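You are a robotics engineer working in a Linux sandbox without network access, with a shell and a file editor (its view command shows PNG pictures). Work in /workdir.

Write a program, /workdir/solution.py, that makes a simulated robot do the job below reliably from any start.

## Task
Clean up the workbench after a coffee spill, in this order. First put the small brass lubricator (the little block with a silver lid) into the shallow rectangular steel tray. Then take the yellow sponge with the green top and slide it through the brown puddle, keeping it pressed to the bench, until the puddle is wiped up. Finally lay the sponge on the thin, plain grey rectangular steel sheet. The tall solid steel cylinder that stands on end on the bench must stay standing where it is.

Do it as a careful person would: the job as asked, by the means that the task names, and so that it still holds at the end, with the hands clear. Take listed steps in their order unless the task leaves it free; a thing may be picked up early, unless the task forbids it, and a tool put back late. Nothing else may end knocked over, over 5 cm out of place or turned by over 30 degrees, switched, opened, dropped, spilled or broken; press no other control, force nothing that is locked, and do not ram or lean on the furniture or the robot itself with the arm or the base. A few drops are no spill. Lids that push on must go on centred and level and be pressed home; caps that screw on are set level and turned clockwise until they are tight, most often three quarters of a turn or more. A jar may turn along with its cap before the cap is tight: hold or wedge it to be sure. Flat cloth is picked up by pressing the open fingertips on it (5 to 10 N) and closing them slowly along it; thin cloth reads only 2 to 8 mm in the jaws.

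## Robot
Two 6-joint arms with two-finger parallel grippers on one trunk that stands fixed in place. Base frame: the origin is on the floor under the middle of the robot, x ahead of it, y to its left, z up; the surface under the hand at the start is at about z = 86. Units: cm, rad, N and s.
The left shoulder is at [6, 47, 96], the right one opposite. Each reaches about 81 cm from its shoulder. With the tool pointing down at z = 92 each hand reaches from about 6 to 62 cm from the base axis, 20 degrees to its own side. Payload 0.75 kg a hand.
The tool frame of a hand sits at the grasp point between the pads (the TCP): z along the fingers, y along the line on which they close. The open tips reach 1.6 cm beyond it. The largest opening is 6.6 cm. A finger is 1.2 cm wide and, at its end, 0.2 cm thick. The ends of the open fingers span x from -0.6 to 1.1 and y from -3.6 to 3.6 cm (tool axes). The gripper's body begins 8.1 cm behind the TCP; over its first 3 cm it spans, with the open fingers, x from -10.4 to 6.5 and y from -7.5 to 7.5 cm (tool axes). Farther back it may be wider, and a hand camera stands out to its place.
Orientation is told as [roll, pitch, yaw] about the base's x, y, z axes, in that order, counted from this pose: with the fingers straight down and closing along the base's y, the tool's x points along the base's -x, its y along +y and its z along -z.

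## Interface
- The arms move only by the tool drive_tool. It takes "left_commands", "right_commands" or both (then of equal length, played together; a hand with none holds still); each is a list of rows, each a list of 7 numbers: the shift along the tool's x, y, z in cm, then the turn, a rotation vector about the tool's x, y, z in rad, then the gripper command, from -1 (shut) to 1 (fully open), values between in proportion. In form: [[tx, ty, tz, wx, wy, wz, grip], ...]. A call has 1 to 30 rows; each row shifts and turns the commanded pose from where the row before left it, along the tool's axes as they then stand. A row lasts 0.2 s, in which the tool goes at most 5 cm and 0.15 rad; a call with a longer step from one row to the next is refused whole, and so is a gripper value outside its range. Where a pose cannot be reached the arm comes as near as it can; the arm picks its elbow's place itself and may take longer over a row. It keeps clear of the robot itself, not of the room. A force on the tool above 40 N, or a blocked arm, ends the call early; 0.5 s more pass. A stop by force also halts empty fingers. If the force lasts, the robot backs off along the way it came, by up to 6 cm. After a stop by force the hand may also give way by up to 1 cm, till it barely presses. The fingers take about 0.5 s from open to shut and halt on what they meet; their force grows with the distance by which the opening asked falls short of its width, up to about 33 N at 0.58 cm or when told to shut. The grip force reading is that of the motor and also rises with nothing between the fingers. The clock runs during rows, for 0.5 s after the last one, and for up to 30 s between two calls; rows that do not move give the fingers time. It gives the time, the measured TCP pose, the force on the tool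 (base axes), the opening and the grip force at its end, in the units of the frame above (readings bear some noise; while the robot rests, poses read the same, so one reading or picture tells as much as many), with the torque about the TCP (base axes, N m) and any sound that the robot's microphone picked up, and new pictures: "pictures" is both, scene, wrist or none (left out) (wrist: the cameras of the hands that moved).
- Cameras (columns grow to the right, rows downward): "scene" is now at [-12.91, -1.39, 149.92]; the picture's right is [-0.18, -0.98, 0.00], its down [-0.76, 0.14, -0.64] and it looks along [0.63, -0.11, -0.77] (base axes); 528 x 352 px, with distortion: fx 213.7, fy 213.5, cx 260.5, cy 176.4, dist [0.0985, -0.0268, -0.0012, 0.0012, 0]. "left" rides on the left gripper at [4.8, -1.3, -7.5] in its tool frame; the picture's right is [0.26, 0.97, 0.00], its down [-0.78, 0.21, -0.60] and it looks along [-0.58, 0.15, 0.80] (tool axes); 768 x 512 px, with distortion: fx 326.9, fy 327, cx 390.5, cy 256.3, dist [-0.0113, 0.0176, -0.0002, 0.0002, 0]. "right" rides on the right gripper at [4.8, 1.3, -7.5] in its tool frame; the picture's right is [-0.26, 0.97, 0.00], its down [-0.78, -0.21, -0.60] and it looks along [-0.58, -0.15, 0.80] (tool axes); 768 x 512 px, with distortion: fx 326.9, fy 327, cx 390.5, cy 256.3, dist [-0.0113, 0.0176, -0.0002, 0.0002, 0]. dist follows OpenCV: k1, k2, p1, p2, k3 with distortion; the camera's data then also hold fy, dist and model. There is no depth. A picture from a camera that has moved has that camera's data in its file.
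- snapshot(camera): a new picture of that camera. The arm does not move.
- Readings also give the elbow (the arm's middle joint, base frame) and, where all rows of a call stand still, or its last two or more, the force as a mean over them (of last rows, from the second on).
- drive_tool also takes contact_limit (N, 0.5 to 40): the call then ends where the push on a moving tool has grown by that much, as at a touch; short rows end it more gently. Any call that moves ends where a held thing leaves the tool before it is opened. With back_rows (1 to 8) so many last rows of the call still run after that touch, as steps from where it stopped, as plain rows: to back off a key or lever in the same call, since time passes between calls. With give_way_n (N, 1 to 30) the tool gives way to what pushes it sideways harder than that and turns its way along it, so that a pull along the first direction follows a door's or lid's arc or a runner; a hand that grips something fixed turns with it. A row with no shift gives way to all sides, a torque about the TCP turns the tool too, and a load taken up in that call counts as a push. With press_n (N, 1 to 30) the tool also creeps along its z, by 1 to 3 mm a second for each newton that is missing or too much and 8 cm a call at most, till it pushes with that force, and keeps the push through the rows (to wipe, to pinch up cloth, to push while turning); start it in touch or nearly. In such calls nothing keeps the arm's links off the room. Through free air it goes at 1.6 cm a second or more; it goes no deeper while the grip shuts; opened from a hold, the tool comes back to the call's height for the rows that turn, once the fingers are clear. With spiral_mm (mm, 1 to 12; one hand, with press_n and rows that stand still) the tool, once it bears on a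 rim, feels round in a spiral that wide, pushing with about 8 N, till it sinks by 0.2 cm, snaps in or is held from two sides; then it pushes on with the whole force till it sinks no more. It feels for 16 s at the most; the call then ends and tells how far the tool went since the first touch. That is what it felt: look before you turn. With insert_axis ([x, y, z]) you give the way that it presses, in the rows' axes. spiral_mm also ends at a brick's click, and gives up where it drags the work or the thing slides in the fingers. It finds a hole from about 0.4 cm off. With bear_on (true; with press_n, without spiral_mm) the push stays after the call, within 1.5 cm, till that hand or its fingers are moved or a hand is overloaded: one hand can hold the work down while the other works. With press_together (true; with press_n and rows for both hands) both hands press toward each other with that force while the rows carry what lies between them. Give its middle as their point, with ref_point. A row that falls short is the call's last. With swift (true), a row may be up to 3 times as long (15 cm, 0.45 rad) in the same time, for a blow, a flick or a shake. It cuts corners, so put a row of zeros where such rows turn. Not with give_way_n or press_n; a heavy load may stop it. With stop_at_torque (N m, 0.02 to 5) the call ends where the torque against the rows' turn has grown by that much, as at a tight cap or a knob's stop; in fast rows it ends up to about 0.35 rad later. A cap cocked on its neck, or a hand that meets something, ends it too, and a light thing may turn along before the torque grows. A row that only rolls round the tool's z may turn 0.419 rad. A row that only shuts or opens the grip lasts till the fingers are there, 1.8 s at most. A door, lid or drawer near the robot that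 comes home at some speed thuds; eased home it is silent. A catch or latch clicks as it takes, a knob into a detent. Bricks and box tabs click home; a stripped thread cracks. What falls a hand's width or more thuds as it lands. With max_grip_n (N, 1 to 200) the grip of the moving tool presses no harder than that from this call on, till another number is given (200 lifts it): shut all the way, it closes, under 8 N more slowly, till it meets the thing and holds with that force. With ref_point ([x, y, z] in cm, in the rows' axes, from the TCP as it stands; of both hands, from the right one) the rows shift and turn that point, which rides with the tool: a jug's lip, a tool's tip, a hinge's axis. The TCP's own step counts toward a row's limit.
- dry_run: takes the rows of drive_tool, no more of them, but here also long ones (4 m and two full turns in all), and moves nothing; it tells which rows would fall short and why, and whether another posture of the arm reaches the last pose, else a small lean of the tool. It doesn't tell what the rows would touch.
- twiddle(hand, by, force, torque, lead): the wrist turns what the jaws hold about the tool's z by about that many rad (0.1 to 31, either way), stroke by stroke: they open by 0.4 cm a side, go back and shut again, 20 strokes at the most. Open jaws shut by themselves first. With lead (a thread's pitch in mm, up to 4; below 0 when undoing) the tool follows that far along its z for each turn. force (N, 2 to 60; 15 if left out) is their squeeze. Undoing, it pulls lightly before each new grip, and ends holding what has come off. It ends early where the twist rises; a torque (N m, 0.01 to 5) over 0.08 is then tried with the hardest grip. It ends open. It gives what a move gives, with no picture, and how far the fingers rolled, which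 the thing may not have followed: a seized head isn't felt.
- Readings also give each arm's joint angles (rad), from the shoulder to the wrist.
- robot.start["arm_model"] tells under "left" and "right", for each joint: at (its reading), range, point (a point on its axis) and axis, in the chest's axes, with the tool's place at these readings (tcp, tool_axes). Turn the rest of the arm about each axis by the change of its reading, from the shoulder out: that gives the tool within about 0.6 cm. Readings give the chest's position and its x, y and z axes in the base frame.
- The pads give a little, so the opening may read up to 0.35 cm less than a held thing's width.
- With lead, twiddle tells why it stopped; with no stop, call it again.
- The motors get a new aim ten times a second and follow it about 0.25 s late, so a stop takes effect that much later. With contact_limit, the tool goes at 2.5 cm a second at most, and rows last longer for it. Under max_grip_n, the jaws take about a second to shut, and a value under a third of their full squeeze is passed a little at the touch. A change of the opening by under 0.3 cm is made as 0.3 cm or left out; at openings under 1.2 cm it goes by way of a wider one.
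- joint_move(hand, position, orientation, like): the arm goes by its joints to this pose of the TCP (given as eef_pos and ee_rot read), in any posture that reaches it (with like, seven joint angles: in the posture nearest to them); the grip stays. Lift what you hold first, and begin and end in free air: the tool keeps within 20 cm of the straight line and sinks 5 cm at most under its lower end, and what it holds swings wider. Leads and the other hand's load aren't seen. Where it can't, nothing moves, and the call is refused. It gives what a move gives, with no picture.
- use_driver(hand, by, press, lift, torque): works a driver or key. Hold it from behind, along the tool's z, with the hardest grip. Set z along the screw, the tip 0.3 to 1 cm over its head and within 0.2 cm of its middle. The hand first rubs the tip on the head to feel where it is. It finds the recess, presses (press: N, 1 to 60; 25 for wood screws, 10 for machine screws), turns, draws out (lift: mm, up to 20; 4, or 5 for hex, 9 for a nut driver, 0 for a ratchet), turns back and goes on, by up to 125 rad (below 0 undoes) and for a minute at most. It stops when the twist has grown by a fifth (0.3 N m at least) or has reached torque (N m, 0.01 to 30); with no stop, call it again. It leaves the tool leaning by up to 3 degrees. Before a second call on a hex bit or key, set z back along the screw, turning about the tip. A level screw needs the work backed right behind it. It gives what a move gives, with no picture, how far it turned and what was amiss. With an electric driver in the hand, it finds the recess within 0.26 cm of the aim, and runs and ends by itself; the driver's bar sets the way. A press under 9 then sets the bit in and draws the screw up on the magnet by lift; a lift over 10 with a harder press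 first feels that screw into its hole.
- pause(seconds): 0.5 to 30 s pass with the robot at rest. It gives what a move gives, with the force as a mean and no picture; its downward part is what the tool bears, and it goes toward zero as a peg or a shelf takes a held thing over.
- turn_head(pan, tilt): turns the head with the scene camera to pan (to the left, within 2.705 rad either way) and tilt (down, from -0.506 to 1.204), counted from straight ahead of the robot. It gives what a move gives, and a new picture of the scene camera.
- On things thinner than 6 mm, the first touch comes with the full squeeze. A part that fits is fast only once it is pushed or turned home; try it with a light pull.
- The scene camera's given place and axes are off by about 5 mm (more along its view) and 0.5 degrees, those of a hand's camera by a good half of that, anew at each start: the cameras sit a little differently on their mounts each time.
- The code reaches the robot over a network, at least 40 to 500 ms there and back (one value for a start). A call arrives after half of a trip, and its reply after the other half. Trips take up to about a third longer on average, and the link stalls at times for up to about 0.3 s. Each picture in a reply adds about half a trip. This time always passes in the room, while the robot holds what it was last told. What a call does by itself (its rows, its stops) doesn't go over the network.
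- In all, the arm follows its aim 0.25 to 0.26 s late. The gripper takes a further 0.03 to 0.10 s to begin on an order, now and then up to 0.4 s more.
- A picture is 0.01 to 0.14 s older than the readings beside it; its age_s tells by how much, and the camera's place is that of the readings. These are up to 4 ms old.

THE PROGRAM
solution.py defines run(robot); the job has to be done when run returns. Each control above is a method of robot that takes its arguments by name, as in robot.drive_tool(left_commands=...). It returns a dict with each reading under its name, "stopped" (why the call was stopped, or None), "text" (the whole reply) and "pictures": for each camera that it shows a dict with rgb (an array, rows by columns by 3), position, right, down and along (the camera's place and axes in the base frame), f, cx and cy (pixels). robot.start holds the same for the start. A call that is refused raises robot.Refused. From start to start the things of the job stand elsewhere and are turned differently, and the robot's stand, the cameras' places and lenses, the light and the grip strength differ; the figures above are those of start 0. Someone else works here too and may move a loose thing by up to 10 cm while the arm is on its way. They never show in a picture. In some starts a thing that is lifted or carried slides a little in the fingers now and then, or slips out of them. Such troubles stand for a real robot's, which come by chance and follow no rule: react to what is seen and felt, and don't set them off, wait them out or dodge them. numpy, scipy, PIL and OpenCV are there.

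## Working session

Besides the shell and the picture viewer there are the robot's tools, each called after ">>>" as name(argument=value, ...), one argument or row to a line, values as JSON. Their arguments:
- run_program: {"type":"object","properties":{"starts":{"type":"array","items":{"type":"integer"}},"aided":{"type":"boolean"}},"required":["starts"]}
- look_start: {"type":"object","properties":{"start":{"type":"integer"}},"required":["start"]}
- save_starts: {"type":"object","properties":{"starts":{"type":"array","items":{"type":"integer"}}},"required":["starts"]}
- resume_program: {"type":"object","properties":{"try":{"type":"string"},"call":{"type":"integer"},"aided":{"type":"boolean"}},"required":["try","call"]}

Start 0 reads:
time: 0.0
left_eef_pos: [26.85, 11.07, 109.49]
left_ee_rot: [0.012, 0.003, -0.002]
left_wrist_force: [0.3, -0.7, 0.5]
left_torque: [0.05, 0.03, 0.0]
left_gripper_width: 6.6
left_grasp_force: 0.2
left_joint angles: [1.045, 0.218, 0.0, 1.171, -0.002, 1.766, 1.044]
left_elbow: [12.19, 36.39, 124.01]
right_eef_pos: [31.79, -15.59, 106.82]
right_ee_rot: [-0.009, 0.007, 0.0]
right_wrist_force: [0.5, -0.1, 0.6]
right_torque: [0.05, -0.01, 0.01]
right_gripper_width: 6.6
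right_grasp_force: 0.1
right_joint angles: [0.883, 0.169, 0.0, 1.326, 0.002, 1.658, 0.883]
right_elbow: [12.89, -38.52, 124.59]
chest position: [-0.0, 0.0, 96.01]
chest axes: [[1.0, -0.0002, 0.0], [0.0002, 1.0, 0.0], [0.0, 0.0, 1.0]]
head pan, tilt: [-0.176, 0.876]
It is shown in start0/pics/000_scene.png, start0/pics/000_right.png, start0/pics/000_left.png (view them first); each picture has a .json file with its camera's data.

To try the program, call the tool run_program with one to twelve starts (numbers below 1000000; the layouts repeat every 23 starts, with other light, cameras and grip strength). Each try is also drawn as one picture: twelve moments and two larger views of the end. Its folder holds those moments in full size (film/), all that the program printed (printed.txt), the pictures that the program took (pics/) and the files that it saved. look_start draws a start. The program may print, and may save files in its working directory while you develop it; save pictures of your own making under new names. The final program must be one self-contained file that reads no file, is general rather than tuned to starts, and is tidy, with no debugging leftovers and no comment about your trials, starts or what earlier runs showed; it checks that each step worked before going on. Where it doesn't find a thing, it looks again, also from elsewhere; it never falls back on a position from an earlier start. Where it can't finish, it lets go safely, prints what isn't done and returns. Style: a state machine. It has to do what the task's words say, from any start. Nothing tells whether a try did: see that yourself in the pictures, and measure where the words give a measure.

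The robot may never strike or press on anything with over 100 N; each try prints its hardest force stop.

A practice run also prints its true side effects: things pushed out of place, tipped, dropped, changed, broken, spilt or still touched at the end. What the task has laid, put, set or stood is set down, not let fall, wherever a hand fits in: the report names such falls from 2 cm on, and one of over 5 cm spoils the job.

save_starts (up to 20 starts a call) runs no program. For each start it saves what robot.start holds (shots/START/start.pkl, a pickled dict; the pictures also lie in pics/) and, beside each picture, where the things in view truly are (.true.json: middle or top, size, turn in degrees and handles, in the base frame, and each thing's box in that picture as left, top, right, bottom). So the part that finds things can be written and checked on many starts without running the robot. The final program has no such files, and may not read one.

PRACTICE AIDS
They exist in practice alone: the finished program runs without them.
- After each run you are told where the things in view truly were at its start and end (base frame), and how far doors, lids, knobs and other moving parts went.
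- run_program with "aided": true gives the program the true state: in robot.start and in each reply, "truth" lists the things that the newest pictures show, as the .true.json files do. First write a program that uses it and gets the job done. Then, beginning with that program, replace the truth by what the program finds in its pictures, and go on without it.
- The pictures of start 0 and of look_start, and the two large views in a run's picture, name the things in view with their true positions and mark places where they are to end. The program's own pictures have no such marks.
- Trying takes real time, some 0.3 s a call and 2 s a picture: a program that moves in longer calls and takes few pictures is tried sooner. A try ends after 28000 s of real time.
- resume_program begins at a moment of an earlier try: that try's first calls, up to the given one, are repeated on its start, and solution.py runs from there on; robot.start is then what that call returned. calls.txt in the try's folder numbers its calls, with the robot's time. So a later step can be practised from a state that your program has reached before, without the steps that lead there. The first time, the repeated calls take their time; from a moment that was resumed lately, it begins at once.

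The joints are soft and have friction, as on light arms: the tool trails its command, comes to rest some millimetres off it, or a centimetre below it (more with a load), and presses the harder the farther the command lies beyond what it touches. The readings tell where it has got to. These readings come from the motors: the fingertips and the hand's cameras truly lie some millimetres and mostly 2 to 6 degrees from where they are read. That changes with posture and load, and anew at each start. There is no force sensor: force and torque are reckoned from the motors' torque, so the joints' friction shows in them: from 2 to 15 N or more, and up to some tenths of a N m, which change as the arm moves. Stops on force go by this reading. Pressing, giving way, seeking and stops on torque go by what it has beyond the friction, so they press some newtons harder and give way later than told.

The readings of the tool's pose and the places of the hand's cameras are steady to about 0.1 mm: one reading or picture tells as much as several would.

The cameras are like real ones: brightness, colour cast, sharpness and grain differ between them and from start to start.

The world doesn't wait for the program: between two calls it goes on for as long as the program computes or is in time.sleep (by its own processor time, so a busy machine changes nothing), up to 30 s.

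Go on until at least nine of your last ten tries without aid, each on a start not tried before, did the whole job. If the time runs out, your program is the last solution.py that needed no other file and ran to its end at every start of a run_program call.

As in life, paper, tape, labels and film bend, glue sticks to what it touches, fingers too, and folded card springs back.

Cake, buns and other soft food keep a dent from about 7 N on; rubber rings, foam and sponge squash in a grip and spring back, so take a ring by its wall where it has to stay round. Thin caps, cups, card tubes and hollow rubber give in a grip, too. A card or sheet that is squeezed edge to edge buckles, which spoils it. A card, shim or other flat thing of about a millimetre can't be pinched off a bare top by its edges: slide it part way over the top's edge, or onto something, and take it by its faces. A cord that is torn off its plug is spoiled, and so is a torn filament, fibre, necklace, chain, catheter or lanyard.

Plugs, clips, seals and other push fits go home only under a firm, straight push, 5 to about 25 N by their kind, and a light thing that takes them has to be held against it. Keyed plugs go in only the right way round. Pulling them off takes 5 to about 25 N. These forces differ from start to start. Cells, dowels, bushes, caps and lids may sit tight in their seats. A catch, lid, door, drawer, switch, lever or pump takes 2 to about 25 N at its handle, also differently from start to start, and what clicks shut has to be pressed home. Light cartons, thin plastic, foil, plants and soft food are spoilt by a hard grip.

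```bash
cd /workdir; ls -laR . | head -50; cat start0/pics/*.json; nproc; free -g; python3 -c "import cv2, numpy, scipy, PIL, sys; print(cv2.__version__, numpy.__version__, scipy.__version__, PIL.__version__, sys.version)"
```

```text
.:
total 16
drwxr-xr-x  4 agent agent 4096 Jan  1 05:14 .
drwxr-xr-x 22 root  root  4096 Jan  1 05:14 ..
drwxr-xr-x  2 agent agent 4096 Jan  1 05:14 pics
drwxr-xr-x  3 agent agent 4096 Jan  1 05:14 start0

./pics:
total 8
drwxr-xr-x 2 agent agent 4096 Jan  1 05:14 .
drwxr-xr-x 4 agent agent 4096 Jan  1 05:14 ..

./start0:
total 12
drwxr-xr-x 3 agent agent 4096 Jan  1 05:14 .
drwxr-xr-x 4 agent agent 4096 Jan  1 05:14 ..
drwxr-xr-x 2 agent agent 4096 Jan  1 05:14 pics

./start0/pics:
total 1276
drwxr-xr-x 2 agent agent   4096 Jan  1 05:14 .
drwxr-xr-x 3 agent agent   4096 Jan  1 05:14 ..
-rw-r--r-- 1 agent agent    272 Jan  1  1970 000_left.json
-rw-r--r-- 1 agent agent 505952 Jan  1  1970 000_left.png
-rw-r--r-- 1 agent agent    273 Jan  1  1970 000_right.json
-rw-r--r-- 1 agent agent 490368 Jan  1  1970 000_right.png
-rw-r--r-- 1 agent agent    276 Jan  1  1970 000_scene.json
-rw-r--r-- 1 agent agent 283325 Jan  1  1970 000_scene.png
{"position": [22.16, 9.65, 117.01], "right": [-0.2545, 0.967, 0.0113], "down": [0.7783, 0.1978, 0.5958], "along": [0.574, 0.1604, -0.8031], "f": 326.9, "cx": 390.5, "cy": 256.3, "fy": 327.0, "dist": [-0.0113, 0.0176, -0.0002, 0.0002, 0], "model": "radial", "age_s": 0.023}{"position": [27.02, -14.23, 114.25], "right": [0.2559, 0.9666, -0.0106], "down": [0.78, -0.2001, 0.5929], "along": [0.571, -0.16, -0.8052], "f": 326.9, "cx": 390.5, "cy": 256.3, "fy": 327.0, "dist": [-0.0113, 0.0176, -0.0002, 0.0002, 0], "model": "radial", "age_s": 0.041}{"position": [-12.91, -1.39, 149.92], "right": [-0.1762, -0.9844, 0.0],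 "down": [-0.756, 0.1353, -0.6404], "along": [0.6304, -0.1128, -0.7681], "f": 213.7, "cx": 260.5, "cy": 176.4, "fy": 213.5, "dist": [0.0985, -0.0268, -0.0012, 0.0012, 0], "model": "radial", "age_s": 0.028}2
               total        used        free      shared  buff/cache   available
Mem:               3           0           3           0           0           3
Swap:              0           0           0
4.12.0 2.3.5 1.16.1 12.3.0 3.13.15 (main, Aug  5 2026, 12:25:43) [GCC 15.3.0]
```

View /workdir/start0/pics/000_scene.png

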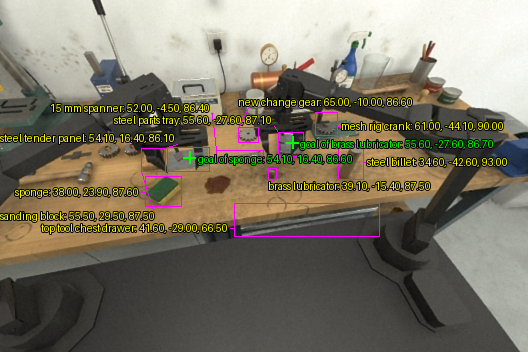

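View /workdir/start0/pics/000_right.png

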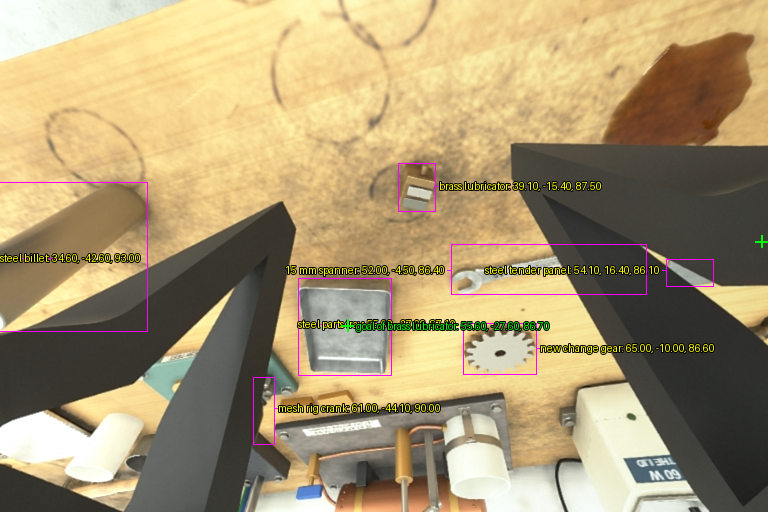

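View /workdir/start0/pics/000_left.png

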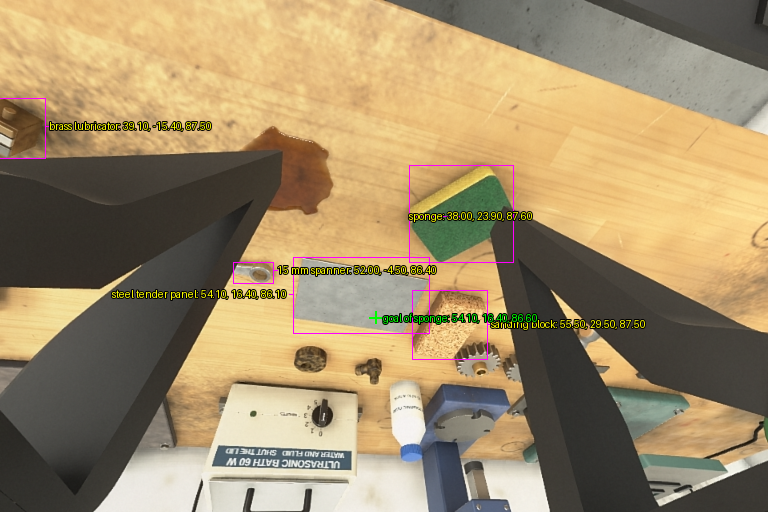

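>>> save_starts(
  starts=[0,1,2,3,4,5,6,7,8,9,10,11,12,13,14,15,16,17,18,19],
)

```text
shots/0: start.pkl, pics/000_scene.true.json, pics/000_right.true.json, pics/000_left.true.json
shots/1: start.pkl, pics/000_scene.true.json, pics/000_right.true.json, pics/000_left.true.json
shots/2: start.pkl, pics/000_scene.true.json, pics/000_right.true.json, pics/000_left.true.json
shots/3: start.pkl, pics/000_scene.true.json, pics/000_right.true.json, pics/000_left.true.json
shots/4: start.pkl, pics/000_scene.true.json, pics/000_right.true.json, pics/000_left.true.json
shots/5: start.pkl, pics/000_scene.true.json, pics/000_right.true.json, pics/000_left.true.json
shots/6: start.pkl, pics/000_scene.true.json, pics/000_right.true.json, pics/000_left.true.json
shots/7: start.pkl, pics/000_scene.true.json, pics/000_right.true.json, pics/000_left.true.json
shots/8: start.pkl, pics/000_scene.true.json, pics/000_right.true.json, pics/000_left.true.json
shots/9: start.pkl, pics/000_scene.true.json, pics/000_right.true.json, pics/000_left.true.json
shots/10: start.pkl, pics/000_scene.true.json, pics/000_right.true.json, pics/000_left.true.json
shots/11: start.pkl, pics/000_scene.true.json, pics/000_right.true.json, pics/000_left.true.json
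shots/12: start.pkl, pics/000_scene.true.json, pics/000_right.true.json, pics/000_left.true.json
shots/13: start.pkl, pics/000_scene.true.json, pics/000_right.true.json, pics/000_left.true.json
shots/14: start.pkl, pics/000_scene.true.json, pics/000_right.true.json, pics/000_left.true.json
shots/15: start.pkl, pics/000_scene.true.json, pics/000_right.true.json, pics/000_left.true.json
shots/16: start.pkl, pics/000_scene.true.json, pics/000_right.true.json, pics/000_left.true.json
shots/17: start.pkl, pics/000_scene.true.json, pics/000_right.true.json, pics/000_left.true.json
shots/18: start.pkl, pics/000_scene.true.json, pics/000_right.true.json, pics/000_left.true.json
shots/19: start.pkl, pics/000_scene.true.json, pics/000_right.true.json, pics/000_left.true.json
```

```bash
cd /workdir; ls -R shots/0; cat shots/0/pics/000_scene.true.json; echo; python3 -c "
import pickle,pprint
d=pickle.load(open('shots/0/start.pkl','rb'))
for k,v in d.items():
    if k=='pictures':
        for c,p in v.items():
            print(c,{kk:(vv if kk!='rgb' else vv.shape) for kk,vv in p.items()})
    else:
        print(k,repr(v))
"
```

```text
shots/0:
pics
start.pkl

shots/0/pics:
000_left.json
000_left.png
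000_left.true.json
000_right.json
000_right.png
000_right.true.json
000_scene.json
000_scene.png
000_scene.true.json
{"time_s": 0.0, "things": [{"name": "brass lubricator", "centre": [39.1, -15.4, 87.5], "size": [2.4, 3.8, 3.0], "yaw": 62.0, "tilt": 0, "foot_top_z": [86.0, 89.0], "box": [268, 168, 276, 179]}, {"name": "steel parts tray", "centre": [55.6, -27.6, 87.1], "size": [15.0, 10.0, 2.2], "yaw": -18.0, "tilt": 0, "foot_top_z": [86.0, 88.2], "box": [278, 132, 303, 156]}, {"name": "sponge", "centre": [38.0, 23.9, 87.6], "corners": [[43.4, 23.2, 86.3], [36.6, 29.1, 86.3], [32.7, 24.5, 86.3], [39.4, 18.7, 87.7]], "top_z": 89.2, "box": [145, 176, 181, 206]}, {"name": "steel tender panel", "centre": [54.1, 16.4, 86.1], "size": [16.0, 11.0, 0.3], "yaw": -90.0, "tilt": 0, "foot_top_z": [86.0, 86.3], "box": [167, 147, 209, 171]}, {"name": "steel billet", "centre": [34.6, -42.6, 93.0], "size": [4.0, 4.0, 14.0], "yaw": -75.0, "tilt": 0, "foot_top_z": [86.0, 100.0], "box": [338, 144, 363, 179]}, {"name": "15 mm spanner", "centre": [52.0, -4.5, 86.4], "size": [19.5, 3.4, 1.0], "yaw": -88.0, "tilt": 1, "foot_top_z": [85.8, 87.0], "handles": [[51.9, -4.6, 86.4]], "box": [216, 150, 263, 162]}, {"name": "new change gear", "centre": [65.0, -10.0, 86.6], "size": [9.0, 9.0, 1.2], "yaw": -90.0, "tilt": 0, "foot_top_z": [86.0, 87.2], "box": [238, 127, 258, 142]}, {"name": "sanding block", "centre": [55.5, 29.5, 87.5], "size": [11.0, 6.2, 3.0], "yaw": -2.0, "tilt": 0, "foot_top_z": [86.0, 89.0], "box": [141, 148, 165, 171]}, {"name": "top tool chest drawer", "centre": [41.6, -29.0, 66.5], "handles": [[25.8, -29.0, 71.8]], "moves": "slides", "axis": [-1.0, 0.0, 0.0], "now": 0.0, "shut_open": [0.0, 37.5], "box": [234, 203, 379, 236]}, {"name": "mesh rig crank", "centre": [61.0, -44.1, 90.0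], "handles": [[61.0, -40.8, 94.6]], "moves": "turns", "axis": [0.0, 0.0, 1.0], "pivot": [61.0, -44.8, 88.2], "now": 0.0, "shut_open": [0.0, 360.0], "box": [315, 112, 337, 135]}]}
stopped None
text 'time: 0.0\nleft_eef_pos: [26.85, 11.07, 109.49]\nleft_ee_rot: [0.012, 0.003, -0.002]\nleft_wrist_force: [0.3, -0.7, 0.5]\nleft_torque: [0.05, 0.03, 0.0]\nleft_gripper_width: 6.6\nleft_grasp_force: 0.2\nleft_joint angles: [1.045, 0.218, 0.0, 1.171, -0.002, 1.766, 1.044]\nleft_elbow: [12.19, 36.39, 124.01]\nright_eef_pos: [31.79, -15.59, 106.82]\nright_ee_rot: [-0.009, 0.007, 0.0]\nright_wrist_force: [0.5, -0.1, 0.6]\nright_torque: [0.05, -0.01, 0.01]\nright_gripper_width: 6.6\nright_grasp_force: 0.1\nright_joint angles: [0.883, 0.169, 0.0, 1.326, 0.002, 1.658, 0.883]\nright_elbow: [12.89, -38.52, 124.59]\nchest position: [-0.0, 0.0, 96.01]\nchest axes: [[1.0, -0.0002, 0.0], [0.0002, 1.0, 0.0], [0.0, 0.0, 1.0]]\nhead pan, tilt: [-0.176, 0.876]'
time 0.0
left_eef_pos [26.85, 11.07, 109.49]
left_ee_rot [0.012, 0.003, -0.002]
left_wrist_force [0.3, -0.7, 0.5]
left_torque [0.05, 0.03, 0.0]
left_gripper_width 6.6
left_grasp_force 0.2
left_joint angles [1.045, 0.218, 0.0, 1.171, -0.002, 1.766, 1.044]
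left_elbow [12.19, 36.39, 124.01]
right_eef_pos [31.79, -15.59, 106.82]
right_ee_rot [-0.009, 0.007, 0.0]
right_wrist_force [0.5, -0.1, 0.6]
right_torque [0.05, -0.01, 0.01]
right_gripper_width 6.6
right_grasp_force 0.1
right_joint angles [0.883, 0.169, 0.0, 1.326, 0.002, 1.658, 0.883]
right_elbow [12.89, -38.52, 124.59]
chest position [-0.0, 0.0, 96.01]
chest axes [[1.0, -0.0002, 0.0], [0.0002, 1.0, 0.0], [0.0, 0.0, 1.0]]
head pan, tilt [-0.176, 0.876]
scene {'position': array([-12.91,  -1.39, 149.92]), 'right': array([-0.1762, -0.9844,  0.    ]), 'down': array([-0.756 ,  0.1353, -0.6404]), 'along': array([ 0.6304, -0.1128, -0.7681]), 'f': 213.7, 'cx': 260.5, 'cy': 176.4, 'fy': 213.5, 'dist': array([ 0.0985, -0.0268, -0.0012,  0.0012,  0.    ]), 'model': 'radial', 'age_s': 0.028, 'rgb': (352, 528, 3)}
right {'position': array([ 27.02, -14.23, 114.25]), 'right': array([ 0.2559,  0.9666, -0.0106]), 'down': array([ 0.78  , -0.2001,  0.5929]), 'along': array([ 0.571 , -0.16  , -0.8052]), 'f': 326.9, 'cx': 390.5, 'cy': 256.3, 'fy': 327.0, 'dist': array([-0.0113,  0.0176, -0.0002,  0.0002,  0.    ]), 'model': 'radial', 'age_s': 0.041, 'rgb': (512, 768, 3)}
left {'position': array([ 22.16,   9.65, 117.01]), 'right': array([-0.2545,  0.967 ,  0.0113]), 'down': array([0.7783, 0.1978, 0.5958]), 'along': array([ 0.574 ,  0.1604, -0.8031]), 'f': 326.9, 'cx': 390.5, 'cy': 256.3, 'fy': 327.0, 'dist': array([-0.0113,  0.0176, -0.0002,  0.0002,  0.    ]), 'model': 'radial', 'age_s': 0.023, 'rgb': (512, 768, 3)}
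arm_model {'left': {'at': [1.0458, 0.21747, 0.0, 1.17094, -0.0014, 1.76558, 1.04353], 'range': [[-3.05433, 3.05433], [-1.81514, 1.22173], [0.0, 0.0], [0.03491, 3.10669], [-3.05433, 3.05433], [-1.8326, 2.19911], [-3.05433, 3.05433]], 'point': [[6.0, 47.0, -4.81], [6.0, 47.0, 0.0], [6.0, 47.0, 0.0], [12.16, 36.37, 28.01], [22.02, 19.35, 31.64], [26.95, 10.84, 33.45], [26.89, 10.96, 22.98]], 'axis': [[0.0, 0.0, -1.0], [0.8653, 0.5012, 0.0], [0.0, 0.0, 0.0], [0.8653, 0.5012, 0.0], [-0.4929, 0.851, -0.1814], [0.8652, 0.5014, 0.0014], [0.005, -0.0115, 0.9999]], 'slides': [False, False, False, False, False, False, False], 'tcp': [26.85, 11.07, 13.48], 'tool_axes': [[-1.0, 0.0012, 0.0042], [0.0013, 0.9999, 0.0115], [-0.0042, 0.0115, -0.9999]]}, 'right': {'at': [0.88314, 0.16982, 0.0, 1.32593, 0.00122, 1.65719, 0.88226], 'range': [[-3.05433, 3.05433], [-1.81514, 1.22173], [0.0, 0.0], [0.03491, 3.10669], [-3.05433, 3.05433], [-1.8326, 2.19911], [-3.05433, 3.05433]], 'point': [[6.0, -47.0, -4.81], [6.0, -47.0, 0.0], [6.0, -47.0, 0.0], [12.94, -38.54, 28.56], [25.6, -23.13, 30.06], [31.93, -15.43, 30.81], [31.84, -15.51, 20.33]], 'axis': [[0.0, 0.0, 1.0], [-0.7728, 0.6347, 0.0], [0.0, 0.0, 0.0], [-0.7728, 0.6347, 0.0], [0.6329, 0.7706, 0.0748], [-0.7728, 0.6346, 0.0012], [-0.0082, -0.0081, -0.9999]], 'slides': [False, False, False, False, False, False, False], 'tcp': [31.77, -15.59, 10.83], 'tool_axes': [[-1.0, -0.0002, 0.0074], [-0.0002, 1.0, -0.0081], [-0.0074, -0.0081, -0.9999]]}}
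```

>>> save_starts(
  starts=[20,21,22,23,24,25,26,27,28,29,30,31,32,33,34,35,36,37,38,39],
)

```text
shots/20: start.pkl, pics/000_scene.true.json, pics/000_right.true.json, pics/000_left.true.json
shots/21: start.pkl, pics/000_scene.true.json, pics/000_right.true.json, pics/000_left.true.json
shots/22: start.pkl, pics/000_scene.true.json, pics/000_right.true.json, pics/000_left.true.json
shots/23: start.pkl, pics/000_scene.true.json, pics/000_right.true.json, pics/000_left.true.json
shots/24: start.pkl, pics/000_scene.true.json, pics/000_right.true.json, pics/000_left.true.json
shots/25: start.pkl, pics/000_scene.true.json, pics/000_right.true.json, pics/000_left.true.json
shots/26: start.pkl, pics/000_scene.true.json, pics/000_right.true.json, pics/000_left.true.json
shots/27: start.pkl, pics/000_scene.true.json, pics/000_right.true.json, pics/000_left.true.json
shots/28: start.pkl, pics/000_scene.true.json, pics/000_right.true.json, pics/000_left.true.json
shots/29: start.pkl, pics/000_scene.true.json, pics/000_right.true.json, pics/000_left.true.json
shots/30: start.pkl, pics/000_scene.true.json, pics/000_right.true.json, pics/000_left.true.json
shots/31: start.pkl, pics/000_scene.true.json, pics/000_right.true.json, pics/000_left.true.json
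shots/32: start.pkl, pics/000_scene.true.json, pics/000_right.true.json, pics/000_left.true.json
shots/33: start.pkl, pics/000_scene.true.json, pics/000_right.true.json, pics/000_left.true.json
shots/34: start.pkl, pics/000_scene.true.json, pics/000_right.true.json, pics/000_left.true.json
shots/35: start.pkl, pics/000_scene.true.json, pics/000_right.true.json, pics/000_left.true.json
shots/36: start.pkl, pics/000_scene.true.json, pics/000_right.true.json, pics/000_left.true.json
shots/37: start.pkl, pics/000_scene.true.json, pics/000_right.true.json, pics/000_left.true.json
shots/38: start.pkl, pics/000_scene.true.json, pics/000_right.true.json, pics/000_left.true.json
shots/39: start.pkl, pics/000_scene.true.json, pics/000_right.true.json, pics/000_left.true.json
```

```bash
cd /workdir; cat > tab.py <<'E'
import pickle,json,glob,sys
import numpy as np
for s in range(int(sys.argv[1]),int(sys.argv[2])):
    d=pickle.load(open(f'shots/{s}/start.pkl','rb'))
    th={}
    for c in ['scene','left','right']:
        for t in json.load(open(f'shots/{s}/pics/000_{c}.true.json'))['things']:
            th[t['name']]=t
    print('==',s,'L',d['left_eef_pos'],'R',d['right_eef_pos'],'head',d['head pan, tilt'],'cam',d['pictures']['scene']['position'],d['pictures']['scene']['f'],d['pictures']['left']['f'], d['chest position'])
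    for n,t in th.items():
        if n in('top tool chest drawer',): continue
        print('    ',n,t['centre'],t.get('size',''),t.get('yaw',''),t.get('corners',''),t.get('top_z',''))
E
python3 tab.py 0 24
```

```text
== 0 L [26.85, 11.07, 109.49] R [31.79, -15.59, 106.82] head [-0.176, 0.876] cam [-12.91  -1.39 149.92] 213.7 326.9 [-0.0, 0.0, 96.01]
     brass lubricator [39.1, -15.4, 87.5] [2.4, 3.8, 3.0] 62.0  
     steel parts tray [55.6, -27.6, 87.1] [15.0, 10.0, 2.2] -18.0  
     sponge [38.0, 23.9, 87.6]   [[43.4, 23.2, 86.3], [36.6, 29.1, 86.3], [32.7, 24.5, 86.3], [39.4, 18.7, 87.7]] 89.2
     steel tender panel [54.1, 16.4, 86.1] [16.0, 11.0, 0.3] -90.0  
     steel billet [34.6, -42.6, 93.0] [4.0, 4.0, 14.0] -75.0  
     15 mm spanner [52.0, -4.5, 86.4] [19.5, 3.4, 1.0] -88.0  
     new change gear [65.0, -10.0, 86.6] [9.0, 9.0, 1.2] -90.0  
     sanding block [55.5, 29.5, 87.5] [11.0, 6.2, 3.0] -2.0  
     mesh rig crank [61.0, -44.1, 90.0]    
== 1 L [27.95, 7.7, 106.79] R [26.26, -12.34, 110.33] head [-0.33, 0.885] cam [-13.25  -2.55 149.86] 259.7 326.9 [0.03, 0.0, 96.0]
     brass lubricator [30.2, -11.0, 87.5] [2.4, 3.8, 3.0] -165.0  
     steel parts tray [45.4, -21.7, 87.1] [15.0, 10.0, 2.2] -177.0  
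     sponge [33.7, 17.5, 87.6]   [[39.0, 18.3, 87.7], [35.0, 22.7, 86.3], [28.4, 16.7, 86.3], [32.4, 12.3, 86.3]] 89.2
     steel tender panel [51.1, 16.1, 86.1] [16.0, 11.0, 0.3] -176.0  
     steel billet [45.1, -44.6, 93.0] [4.0, 4.0, 14.0] -54.0  
     15 mm spanner [52.0, -4.5, 86.4] [19.5, 3.4, 1.0] -88.0  
     sanding block [55.5, 29.5, 87.5] [11.0, 6.2, 3.0] -2.0  
== 2 L [28.29, 6.45, 106.68] R [28.63, -20.85, 114.23] head [-0.237, 0.915] cam [-13.22  -1.81 149.61] 235.4 326.9 [-0.0, 0.0, 96.0]
     brass lubricator [36.3, -16.3, 87.5] [2.4, 3.8, 3.0] 15.0  
     steel parts tray [57.4, -32.7, 87.1] [15.0, 10.0, 2.2] 40.0  
     sponge [44.1, 19.7, 87.6]   [[47.3, 24.0, 87.7], [41.3, 24.3, 86.3], [40.9, 15.4, 86.3], [46.9, 15.1, 86.3]] 89.2
     steel tender panel [57.1, 10.1, 86.1] [16.0, 11.0, 0.3] 92.0  
     steel billet [46.7, -49.4, 93.0] [4.0, 4.0, 14.0] -120.0  
     15 mm spanner [57.0, -9.5, 86.4] [19.5, 3.4, 1.0] -88.0  
     sanding block [60.5, 24.5, 87.5] [11.0, 6.2, 3.0] -2.0  
== 3 L [27.92, 7.96, 106.75] R [30.99, -17.2, 106.86] head [-0.356, 0.972] cam [-13.83  -2.56 149.18] 237.7 326.9 [0.01, 0.01, 96.0]
     brass lubricator [35.3, -12.0, 87.5] [2.4, 3.8, 3.0] -34.0  
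     steel parts tray [59.5, -31.8, 87.1] [15.0, 10.0, 2.2] 54.0  
     sponge [29.0, 8.6, 87.6]   [[33.2, 5.2, 86.3], [30.5, 13.8, 88.9], [24.8, 12.0, 86.3], [27.5, 3.4, 86.3]] 89.2
     steel tender panel [51.3, 13.1, 86.1] [16.0, 11.0, 0.3] 4.0  
     steel billet [46.4, -49.7, 93.0] [4.0, 4.0, 14.0] 176.0  
     15 mm spanner [52.0, -9.5, 86.4] [19.5, 3.4, 1.0] -88.0  
     sanding block [55.5, 24.5, 87.5] [11.0, 6.2, 3.0] -2.0  
     new change gear [65.0, -15.0, 86.6] [9.0, 9.0, 1.2] -90.0  
     oily eccentric [68.0, 7.0, 86.8] [4.8, 4.8, 1.6] -40.0  
== 4 L [30.56, 17.93, 106.83] R [27.67, -8.67, 106.78] head [-0.133, 0.85] cam [-12.72  -1.06 150.12] 210.6 326.9 [-0.0, -0.0, 96.01]
     brass lubricator [38.1, -3.5, 87.5] [2.4, 3.8, 3.0] 2.0  
     steel parts tray [51.6, -21.2, 87.1] [15.0, 10.0, 2.2] -82.0  
     sponge [44.1, 32.9, 87.6]   [[48.0, 29.1, 86.3], [46.1, 37.9, 87.7], [40.2, 36.6, 86.3], [42.1, 27.9, 86.3]] 89.2
     steel tender panel [55.0, 19.0, 86.1] [16.0, 11.0, 0.3] -90.0  
     steel billet [33.4, -39.1, 93.0] [4.0, 4.0, 14.0] 112.0  
     15 mm spanner [52.0, 0.5, 86.4] [19.5, 3.4, 1.0] -88.0  
     sanding block [55.5, 34.5, 87.5] [11.0, 6.2, 3.0] -2.0  
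     oily eccentric [68.0, 17.0, 86.8] [4.8, 4.8, 1.6] -40.0  
     new change gear [65.0, -5.0, 86.6] [9.0, 9.0, 1.2] -90.0  
     sooty clack valve [68.4, 26.2, 87.8] [4.3, 2.2, 3.6] -60.0  
     bronze bush [63.0, 43.0, 88.2]    
     gear with a started bush [63.0, 43.0, 87.0] [7.2, 7.1, 2.0] -90.0  
== 5 L [27.94, 7.73, 106.76] R [25.97, -12.98, 111.17] head [-0.328, 1.023] cam [-14.06  -2.25 148.83] 190.2 326.9 [-0.01, -0.01, 96.0]
     brass lubricator [34.0, -12.3, 87.5] [2.4, 3.8, 3.0] 76.0  
     steel parts tray [58.5, -26.1, 87.1] [15.0, 10.0, 2.2] 168.0  
     sponge [34.5, 20.4, 87.6]   [[39.4, 18.2, 87.7], [38.4, 24.1, 86.3], [29.6, 22.6, 86.3], [30.6, 16.7, 86.3]] 89.2
     steel tender panel [52.7, 21.1, 86.1] [16.0, 11.0, 0.3] -8.0  
     steel billet [40.7, -29.3, 93.0] [4.0, 4.0, 14.0] 19.0  
     15 mm spanner [52.0, 0.5, 86.4] [19.5, 3.4, 1.0] -88.0  
     sanding block [55.5, 34.5, 87.5] [11.0, 6.2, 3.0] -2.0  
     new change gear [65.0, -5.0, 86.6] [9.0, 9.0, 1.2] -90.0  
== 6 L [31.64, 15.94, 106.79] R [27.57, -8.84, 110.33] head [-0.038, 0.977] cam [-13.4   -0.28 149.14] 257.2 326.9 [-0.01, 0.0, 96.0]
     brass lubricator [30.6, -5.3, 87.5] [2.4, 3.8, 3.0] 14.0  
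     steel parts tray [44.8, -25.9, 87.1] [15.0, 10.0, 2.2] -10.0  
     sponge [34.6, 31.0, 87.6]   [[38.6, 27.4, 86.3], [36.4, 36.1, 88.9], [30.6, 34.6, 86.3], [32.8, 25.9, 86.3]] 89.2
     steel tender panel [56.9, 21.2, 86.1] [16.0, 11.0, 0.3] 85.0  
     steel billet [43.7, -38.1, 93.0] [4.0, 4.0, 14.0] 138.0  
     15 mm spanner [52.0, 0.5, 86.4] [19.5, 3.4, 1.0] -88.0  
     sanding block [55.5, 34.5, 87.5] [11.0, 6.2, 3.0] -2.0  
     oily eccentric [68.0, 17.0, 86.8] [4.8, 4.8, 1.6] -40.0  
     sooty clack valve [68.4, 26.3, 87.8] [4.3, 2.2, 3.6] -60.0  
     new change gear [65.0, -5.0, 86.6] [9.0, 9.0, 1.2] -90.0  
== 7 L [26.57, 11.74, 106.78] R [27.33, -9.82, 109.91] head [0.094, 0.798] cam [-12.41   0.79 150.55] 194.2 326.9 [-0.01, -0.0, 95.99]
     brass lubricator [28.0, -0.8, 87.5] [2.4, 3.8, 3.0] -120.0  
     steel parts tray [60.6, -25.0, 87.1] [15.0, 10.0, 2.2] -176.0  
     sponge [30.1, 27.0, 87.6]   [[35.3, 25.5, 86.3], [29.5, 32.3, 87.7], [24.9, 28.5, 86.3], [30.7, 21.6, 86.3]] 89.2
     steel tender panel [52.7, 18.2, 86.1] [16.0, 11.0, 0.3] -1.0  
     steel billet [36.7, -27.4, 93.0] [4.0, 4.0, 14.0] -23.0  
     15 mm spanner [52.0, -4.5, 86.4] [19.5, 3.4, 1.0] -88.0  
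     sanding block [55.5, 29.5, 87.5] [11.0, 6.2, 3.0] -2.0  
     new change gear [65.0, -10.0, 86.6] [9.0, 9.0, 1.2] -90.0  
== 8 L [27.99, 7.71, 110.26] R [31.51, -16.18, 110.63] head [-0.082, 0.944] cam [-13.22  -0.61 149.39] 215.4 326.9 [-0.01, 0.01, 95.99]
     brass lubricator [34.8, -4.4, 87.5] [2.4, 3.8, 3.0] 23.0  
     steel parts tray [45.1, -29.0, 87.1] [15.0, 10.0, 2.2] -127.0  
     sponge [41.9, 22.0, 87.6]   [[45.1, 17.7, 86.3], [44.7, 26.6, 88.9], [38.7, 26.3, 86.3], [39.1, 17.4, 86.3]] 89.2
     steel tender panel [55.0, 14.0, 86.1] [16.0, 11.0, 0.3] -90.0  
     steel billet [58.9, -35.4, 93.0] [4.0, 4.0, 14.0] 89.0  
     15 mm spanner [52.0, -4.5, 86.4] [19.5, 3.4, 1.0] -88.0  
     new change gear [65.0, -10.0, 86.6] [9.0, 9.0, 1.2] -90.0  
     sanding block [55.5, 29.5, 87.5] [11.0, 6.2, 3.0] -2.0  
== 9 L [31.6, 16.0, 106.85] R [27.72, -8.31, 106.8] head [0.105, 0.642] cam [-11.76   0.94 151.91] 218.9 326.9 [-0.0, 0.0, 96.0]
     brass lubricator [41.0, 4.8, 87.5] [2.4, 3.8, 3.0] -24.0  
     steel parts tray [49.4, -17.0, 87.1] [15.0, 10.0, 2.2] 177.0  
     sponge [39.0, 29.7, 87.6]   [[44.3, 28.6, 86.3], [42.0, 34.2, 87.7], [33.7, 30.7, 88.9], [36.0, 25.2, 87.7]] 89.2
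     steel tender panel [55.0, 25.3, 86.1] [16.0, 11.0, 0.3] -96.0  
     steel billet [36.3, -30.0, 93.0] [4.0, 4.0, 14.0] 0.0  
     15 mm spanner [52.0, 5.5, 86.4] [19.5, 3.4, 1.0] -88.0  
     sanding block [55.5, 39.5, 87.5] [11.0, 6.2, 3.0] -2.0  
     oily eccentric [68.0, 22.0, 86.8] [4.8, 4.8, 1.6] -40.0  
     new change gear [65.0, 0.0, 86.6] [9.0, 9.0, 1.2] -90.0  
     sooty clack valve [68.4, 31.2, 87.8] [4.3, 2.2, 3.6] -60.0  
== 10 L [28.68, 4.62, 106.68] R [29.78, -19.22, 109.5] head [-0.222, 0.843] cam [-12.81  -1.78 150.18] 193.5 326.9 [0.01, 0.0, 95.99]
     brass lubricator [32.8, -13.2, 87.5] [2.4, 3.8, 3.0] 150.0  
     steel parts tray [47.9, -30.8, 87.1] [15.0, 10.0, 2.2] -168.0  
     sponge [43.8, 16.9, 87.6]   [[48.4, 14.0, 86.3], [48.2, 20.0, 87.7], [39.2, 19.7, 88.9], [39.4, 13.8, 87.7]] 89.2
     steel tender panel [55.0, 9.0, 86.1] [16.0, 11.0, 0.3] -90.0  
     steel billet [37.7, -44.0, 93.0] [4.0, 4.0, 14.0] 38.0  
     15 mm spanner [52.0, -9.5, 86.4] [19.5, 3.4, 1.0] -88.0  
     sanding block [55.5, 24.5, 87.5] [11.0, 6.2, 3.0] -2.0  
     new change gear [65.0, -15.0, 86.6] [9.0, 9.0, 1.2] -90.0  
     oily eccentric [68.0, 7.0, 86.8] [4.8, 4.8, 1.6] -40.0  
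== 11 L [26.95, 10.7, 106.87] R [27.55, -9.15, 111.09] head [-0.049, 0.731] cam [-12.08  -0.42 151.12] 237.1 326.9 [0.0, -0.02, 96.02]
     brass lubricator [41.4, -5.8, 87.5] [2.4, 3.8, 3.0] 2.0  
     steel parts tray [55.9, -23.4, 87.1] [15.0, 10.0, 2.2] -126.0  
     sponge [38.1, 23.6, 87.6]   [[42.1, 19.9, 86.3], [40.0, 28.6, 87.7], [34.2, 27.3, 86.3], [36.2, 18.5, 86.3]] 89.2
     steel tender panel [54.0, 18.5, 86.1] [16.0, 11.0, 0.3] -2.0  
     steel billet [43.0, -22.8, 93.0] [4.0, 4.0, 14.0] 69.0  
     15 mm spanner [52.0, 0.5, 86.4] [19.5, 3.4, 1.0] -88.0  
     sanding block [55.5, 34.5, 87.5] [11.0, 6.2, 3.0] -2.0  
== 12 L [27.81, 8.27, 106.75] R [30.48, -18.09, 106.91] head [-0.044, 0.902] cam [-12.95  -0.34 149.71] 205.0 326.9 [-0.01, -0.0, 96.0]
     brass lubricator [31.5, -2.4, 87.5] [2.4, 3.8, 3.0] 71.0  
     steel parts tray [58.9, -30.0, 87.1] [15.0, 10.0, 2.2] -117.0  
     sponge [28.3, 30.8, 87.6]   [[32.4, 34.2, 86.3], [26.7, 35.9, 87.7], [24.2, 27.3, 88.9], [29.9, 25.7, 87.7]] 89.2
     steel tender panel [53.5, 13.8, 86.1] [16.0, 11.0, 0.3] 3.0  
     steel billet [35.9, -47.9, 93.0] [4.0, 4.0, 14.0] -72.0  
     15 mm spanner [52.0, -4.5, 86.4] [19.5, 3.4, 1.0] -88.0  
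     sanding block [55.5, 29.5, 87.5] [11.0, 6.2, 3.0] -2.0  
     new change gear [65.0, -10.0, 86.6] [9.0, 9.0, 1.2] -90.0  
     mesh rig crank [61.0, -44.1, 90.0]    
     oily eccentric [68.0, 12.0, 86.8] [4.8, 4.8, 1.6] -40.0  
== 13 L [27.89, 7.88, 106.77] R [31.53, -16.07, 106.87] head [-0.293, 0.728] cam [-12.42  -2.5  151.15] 203.1 326.9 [-0.0, 0.01, 96.0]
     brass lubricator [41.6, -4.1, 87.5] [2.4, 3.8, 3.0] -158.0  
     steel parts tray [58.8, -23.7, 87.1] [15.0, 10.0, 2.2] 17.0  
     sponge [30.1, 14.9, 87.6]   [[33.2, 10.5, 87.7], [33.0, 19.5, 88.9], [27.0, 19.3, 87.7], [27.2, 10.3, 86.3]] 89.2
     steel tender panel [55.0, 14.0, 86.1] [16.0, 11.0, 0.3] -90.0  
     steel billet [34.3, -30.1, 93.0] [4.0, 4.0, 14.0] -117.0  
     15 mm spanner [52.0, -4.5, 86.4] [19.5, 3.4, 1.0] -88.0  
     new change gear [65.0, -10.0, 86.6] [9.0, 9.0, 1.2] -90.0  
     sanding block [55.5, 29.5, 87.5] [11.0, 6.2, 3.0] -2.0  
     mesh rig crank [61.0, -44.1, 90.0]    
     oily eccentric [68.0, 12.0, 86.8] [4.8, 4.8, 1.6] -40.0  
== 14 L [29.29, 19.99, 111.68] R [27.87, -8.09, 106.75] head [0.154, 0.96] cam [-13.38   1.14 149.28] 228.8 326.9 [-0.0, 0.01, 96.0]
     brass lubricator [35.9, -0.4, 87.5] [2.4, 3.8, 3.0] -178.0  
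     steel parts tray [66.7, -18.0, 87.1] [15.0, 10.0, 2.2] -5.0  
     sponge [34.3, 36.8, 87.6]   [[37.2, 32.3, 86.3], [37.4, 41.2, 86.3], [31.4, 41.3, 87.7], [31.2, 32.4, 88.9]] 89.2
     steel tender panel [57.2, 20.3, 86.1] [16.0, 11.0, 0.3] -1.0  
     steel billet [47.3, -33.6, 93.0] [4.0, 4.0, 14.0] -162.0  
     15 mm spanner [57.0, 0.5, 86.4] [19.5, 3.4, 1.0] -88.0  
     sanding block [60.5, 34.5, 87.5] [11.0, 6.2, 3.0] -2.0  
== 15 L [27.55, 9.14, 106.84] R [31.2, -16.84, 106.88] head [-0.335, 0.935] cam [-13.56  -2.49 149.46] 198.8 326.9 [-0.0, 0.01, 96.02]
     brass lubricator [32.4, -24.1, 87.5] [2.4, 3.8, 3.0] -165.0  
     steel parts tray [64.6, -29.1, 87.1] [15.0, 10.0, 2.2] 176.0  
     sponge [36.0, 22.2, 87.6]   [[40.5, 19.3, 87.7], [37.0, 27.5, 88.9], [31.5, 25.1, 86.3], [35.0, 16.9, 86.3]] 89.2
     steel tender panel [55.0, 9.0, 86.1] [16.0, 11.0, 0.3] -90.0  
     steel billet [46.3, -40.0, 93.0] [4.0, 4.0, 14.0] -2.0  
     15 mm spanner [52.0, -9.5, 86.4] [19.5, 3.4, 1.0] -88.0  
     sanding block [55.5, 24.5, 87.5] [11.0, 6.2, 3.0] -2.0  
     new change gear [65.0, -15.0, 86.6] [9.0, 9.0, 1.2] -90.0  
     oily eccentric [68.0, 7.0, 86.8] [4.8, 4.8, 1.6] -40.0  
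== 16 L [27.69, 8.68, 106.78] R [26.35, -12.02, 106.94] head [-0.271, 0.845] cam [-12.92  -2.16 150.17] 216.8 326.9 [-0.01, 0.01, 95.97]
     brass lubricator [43.7, -14.6, 87.5] [2.4, 3.8, 3.0] -91.0  
     steel parts tray [65.8, -29.5, 87.1] [15.0, 10.0, 2.2] 69.0  
     sponge [33.6, 18.9, 87.6]   [[38.3, 21.6, 87.7], [32.9, 24.2, 86.3], [28.9, 16.2, 86.3], [34.3, 13.5, 86.3]] 89.2
     steel tender panel [60.0, 14.0, 86.1] [16.0, 11.0, 0.3] -90.0  
     steel billet [50.1, -51.2, 93.0] [4.0, 4.0, 14.0] 155.0  
     15 mm spanner [57.0, -4.5, 86.4] [19.5, 3.4, 1.0] -88.0  
     sanding block [60.5, 29.5, 87.5] [11.0, 6.2, 3.0] -2.0  
== 17 L [27.59, 9.0, 106.72] R [26.27, -12.33, 111.88] head [-0.318, 0.894] cam [-13.27  -2.44 149.78] 229.1 326.9 [0.01, 0.01, 96.0]
     brass lubricator [43.8, -3.6, 87.5] [2.4, 3.8, 3.0] 56.0  
     steel parts tray [55.1, -24.6, 87.1] [15.0, 10.0, 2.2] -77.0  
     sponge [35.2, 17.9, 87.6]   [[38.2, 13.4, 87.7], [38.2, 22.3, 88.9], [32.3, 22.4, 86.3], [32.2, 13.4, 86.3]] 89.2
     steel tender panel [60.1, 17.1, 86.1] [16.0, 11.0, 0.3] 178.0  
     steel billet [41.0, -44.5, 93.0] [4.0, 4.0, 14.0] -93.0  
     15 mm spanner [57.0, -4.5, 86.4] [19.5, 3.4, 1.0] -88.0  
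     sanding block [60.5, 29.5, 87.5] [11.0, 6.2, 3.0] -2.0  
== 18 L [26.16, 12.55, 109.39] R [30.58, -17.79, 108.94] head [0.117, 0.866] cam [-12.79   0.93 150.  ] 194.1 326.9 [0.01, 0.01, 96.01]
     brass lubricator [37.8, -5.3, 87.5] [2.4, 3.8, 3.0] -54.0  
     steel parts tray [46.1, -25.5, 87.1] [15.0, 10.0, 2.2] 97.0  
     sponge [36.8, 29.8, 87.6]   [[40.1, 34.1, 86.3], [34.1, 34.5, 86.3], [33.5, 25.5, 88.9], [39.5, 25.1, 86.3]] 89.2
     steel tender panel [53.5, 14.2, 86.1] [16.0, 11.0, 0.3] -4.0  
     steel billet [58.6, -34.7, 93.0] [4.0, 4.0, 14.0] -18.0  
     15 mm spanner [52.0, -4.5, 86.4] [19.5, 3.4, 1.0] -88.0  
     sanding block [55.5, 29.5, 87.5] [11.0, 6.2, 3.0] -2.0  
     new change gear [65.0, -10.0, 86.6] [9.0, 9.0, 1.2] -90.0  
     mesh rig crank [61.0, -44.1, 90.0]    
== 19 L [28.81, 3.46, 106.66] R [29.23, -20.06, 113.04] head [-0.272, 0.846] cam [-12.92  -2.17 150.16] 251.5 326.9 [0.01, -0.01, 96.01]
     brass lubricator [42.7, -22.2, 87.5] [2.4, 3.8, 3.0] -145.0  
     steel parts tray [59.0, -32.3, 87.1] [15.0, 10.0, 2.2] 118.0  
     sponge [27.7, 22.6, 87.6]   [[33.1, 23.3, 86.3], [29.1, 27.8, 87.7], [22.4, 21.9, 88.9], [26.3, 17.4, 86.3]] 89.2
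     steel tender panel [53.6, 11.2, 86.1] [16.0, 11.0, 0.3] 18.0  
     steel billet [32.9, -44.5, 93.0] [4.0, 4.0, 14.0] -133.0  
     15 mm spanner [52.0, -9.5, 86.4] [19.5, 3.4, 1.0] -88.0  
     sanding block [55.5, 24.5, 87.5] [11.0, 6.2, 3.0] -2.0  
     oily eccentric [68.0, 7.0, 86.8] [4.8, 4.8, 1.6] -40.0  
     new change gear [65.0, -15.0, 86.6] [9.0, 9.0, 1.2] -90.0  
== 20 L [28.02, 7.73, 110.46] R [25.97, -12.96, 111.72] head [-0.326, 0.885] cam [-13.26  -2.52 149.85] 215.4 326.9 [-0.01, -0.0, 96.02]
     brass lubricator [34.8, -16.1, 87.5] [2.4, 3.8, 3.0] 120.0  
     steel parts tray [45.1, -27.0, 87.1] [15.0, 10.0, 2.2] -5.0  
     sponge [38.0, 19.9, 87.6]   [[43.4, 19.7, 88.9], [40.2, 24.8, 87.7], [32.6, 20.1, 86.3], [35.8, 15.0, 87.7]] 89.2
     steel tender panel [55.0, 14.0, 86.1] [16.0, 11.0, 0.3] -90.0  
     steel billet [35.2, -42.2, 93.0] [4.0, 4.0, 14.0] -118.0  
     15 mm spanner [52.0, -4.5, 86.4] [19.5, 3.4, 1.0] -88.0  
     sanding block [55.5, 29.5, 87.5] [11.0, 6.2, 3.0] -2.0  
== 21 L [27.51, 9.3, 106.78] R [30.57, -73.92, 105.42] head [-0.175, 0.813] cam [-12.59  -1.43 150.42] 203.7 326.9 [0.0, -0.0, 96.0]
     brass lubricator [45.5, -12.8, 87.5] [2.4, 3.8, 3.0] 149.0  
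     steel parts tray [58.5, -25.5, 87.1] [15.0, 10.0, 2.2] 166.0  
     sponge [40.9, 19.9, 87.6]   [[44.4, 15.8, 86.3], [43.4, 24.7, 86.3], [37.5, 24.0, 86.3], [38.4, 15.1, 87.7]] 89.2
     steel tender panel [55.0, 14.0, 86.1] [16.0, 11.0, 0.3] -90.0  
     steel billet [50.6, -51.2, 93.0] [4.0, 4.0, 14.0] 35.0  
     ink pad [41.0, -85.0, 86.8] [11.0, 14.4, 1.6] -90.0  
     bench scale tare button [54.4, -91.5, 87.9]    
     15 mm spanner [52.0, -4.5, 86.4] [19.5, 3.4, 1.0] -88.0  
     vice jaw [23.9, -107.0, 93.0]    
     bench scale [63.0, -86.0, 86.9] [17.0, 22.0, 1.8] -90.0  
     sanding block [55.5, 29.5, 87.5] [11.0, 6.2, 3.0] -2.0  
     pot of small nuts [69.0, -72.0, 89.8] [6.0, 5.8, 7.5] -90.0  
     job card [58.0, -103.0, 86.1] [12.7, 7.6, 0.2] -87.0  
== 22 L [25.91, 13.02, 109.95] R [26.83, -10.93, 106.88] head [0.059, 0.969] cam [-13.36   0.44 149.21] 215.5 326.9 [-0.01, 0.0, 95.98]
     brass lubricator [37.2, -12.5, 87.5] [2.4, 3.8, 3.0] -171.0  
     steel parts tray [49.7, -20.8, 87.1] [15.0, 10.0, 2.2] 117.0  
     sponge [27.6, 22.3, 87.6]   [[32.4, 19.9, 86.3], [28.0, 27.7, 88.9], [22.8, 24.7, 86.3], [27.2, 16.9, 86.3]] 89.2
     steel tender panel [55.3, 17.4, 86.1] [16.0, 11.0, 0.3] -179.0  
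     steel billet [36.6, -32.4, 93.0] [4.0, 4.0, 14.0] 36.0  
     15 mm spanner [52.0, 0.5, 86.4] [19.5, 3.4, 1.0] -88.0  
     sanding block [55.5, 34.5, 87.5] [11.0, 6.2, 3.0] -2.0  
     new change gear [65.0, -5.0, 86.6] [9.0, 9.0, 1.2] -90.0  
== 23 L [27.69, 8.92, 106.71] R [29.65, -19.4, 111.22] head [-0.195, 0.742] cam [-12.27  -1.66 151.03] 209.5 326.9 [0.02, -0.01, 95.99]
     brass lubricator [39.1, -15.4, 87.5] [2.4, 3.8, 3.0] 62.0  
     steel parts tray [55.6, -27.6, 87.1] [15.0, 10.0, 2.2] -18.0  
     sponge [38.0, 23.9, 87.6]   [[43.4, 23.3, 86.3], [36.5, 29.1, 86.3], [32.6, 24.5, 86.3], [39.4, 18.7, 87.7]] 89.2
     steel tender panel [54.1, 16.4, 86.1] [16.0, 11.0, 0.3] -90.0  
     steel billet [34.6, -42.6, 93.0] [4.0, 4.0, 14.0] -75.0  
     15 mm spanner [52.0, -4.5, 86.4] [19.5, 3.4, 1.0] -88.0  
     sanding block [55.5, 29.5, 87.5] [11.0, 6.2, 3.0] -2.0  
     new change gear [65.0, -10.0, 86.6] [9.0, 9.0, 1.2] -90.0  
     oily eccentric [68.0, 12.0, 86.8] [4.8, 4.8, 1.6] -40.0  
```

```bash
cd /workdir; cat > mont.py <<'E'
import sys,cv2,numpy as np
out=sys.argv[1]; cols=int(sys.argv[2]); sc=float(sys.argv[3]); fs=sys.argv[4:]
ims=[]
for f in fs:
    im=cv2.imread(f); im=cv2.resize(im,None,fx=sc,fy=sc,interpolation=cv2.INTER_AREA if sc<1 else cv2.INTER_CUBIC)
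    cv2.putText(im,f[-34:],(3,12),0,0.4,(0,0,255),1); ims.append(im)
h=max(i.shape[0] for i in ims); w=max(i.shape[1] for i in ims)
rows=(len(ims)+cols-1)//cols
M=np.zeros((rows*h,cols*w,3),np.uint8)
for k,i in enumerate(ims): M[k//cols*h:k//cols*h+i.shape[0],k%cols*w:k%cols*w+i.shape[1]]=i
cv2.imwrite(out,M)
E
mkdir -p v; python3 mont.py v/m1.png 3 1 $(for s in 1 2 5 7 9 11 14 19 21; do echo shots/$s/pics/000_scene.png; done); python3 mont.py v/m2.png 2 1 shots/0/pics/000_{left,right}.png shots/11/pics/000_{left,right}.png
```

```text
(no output)
```

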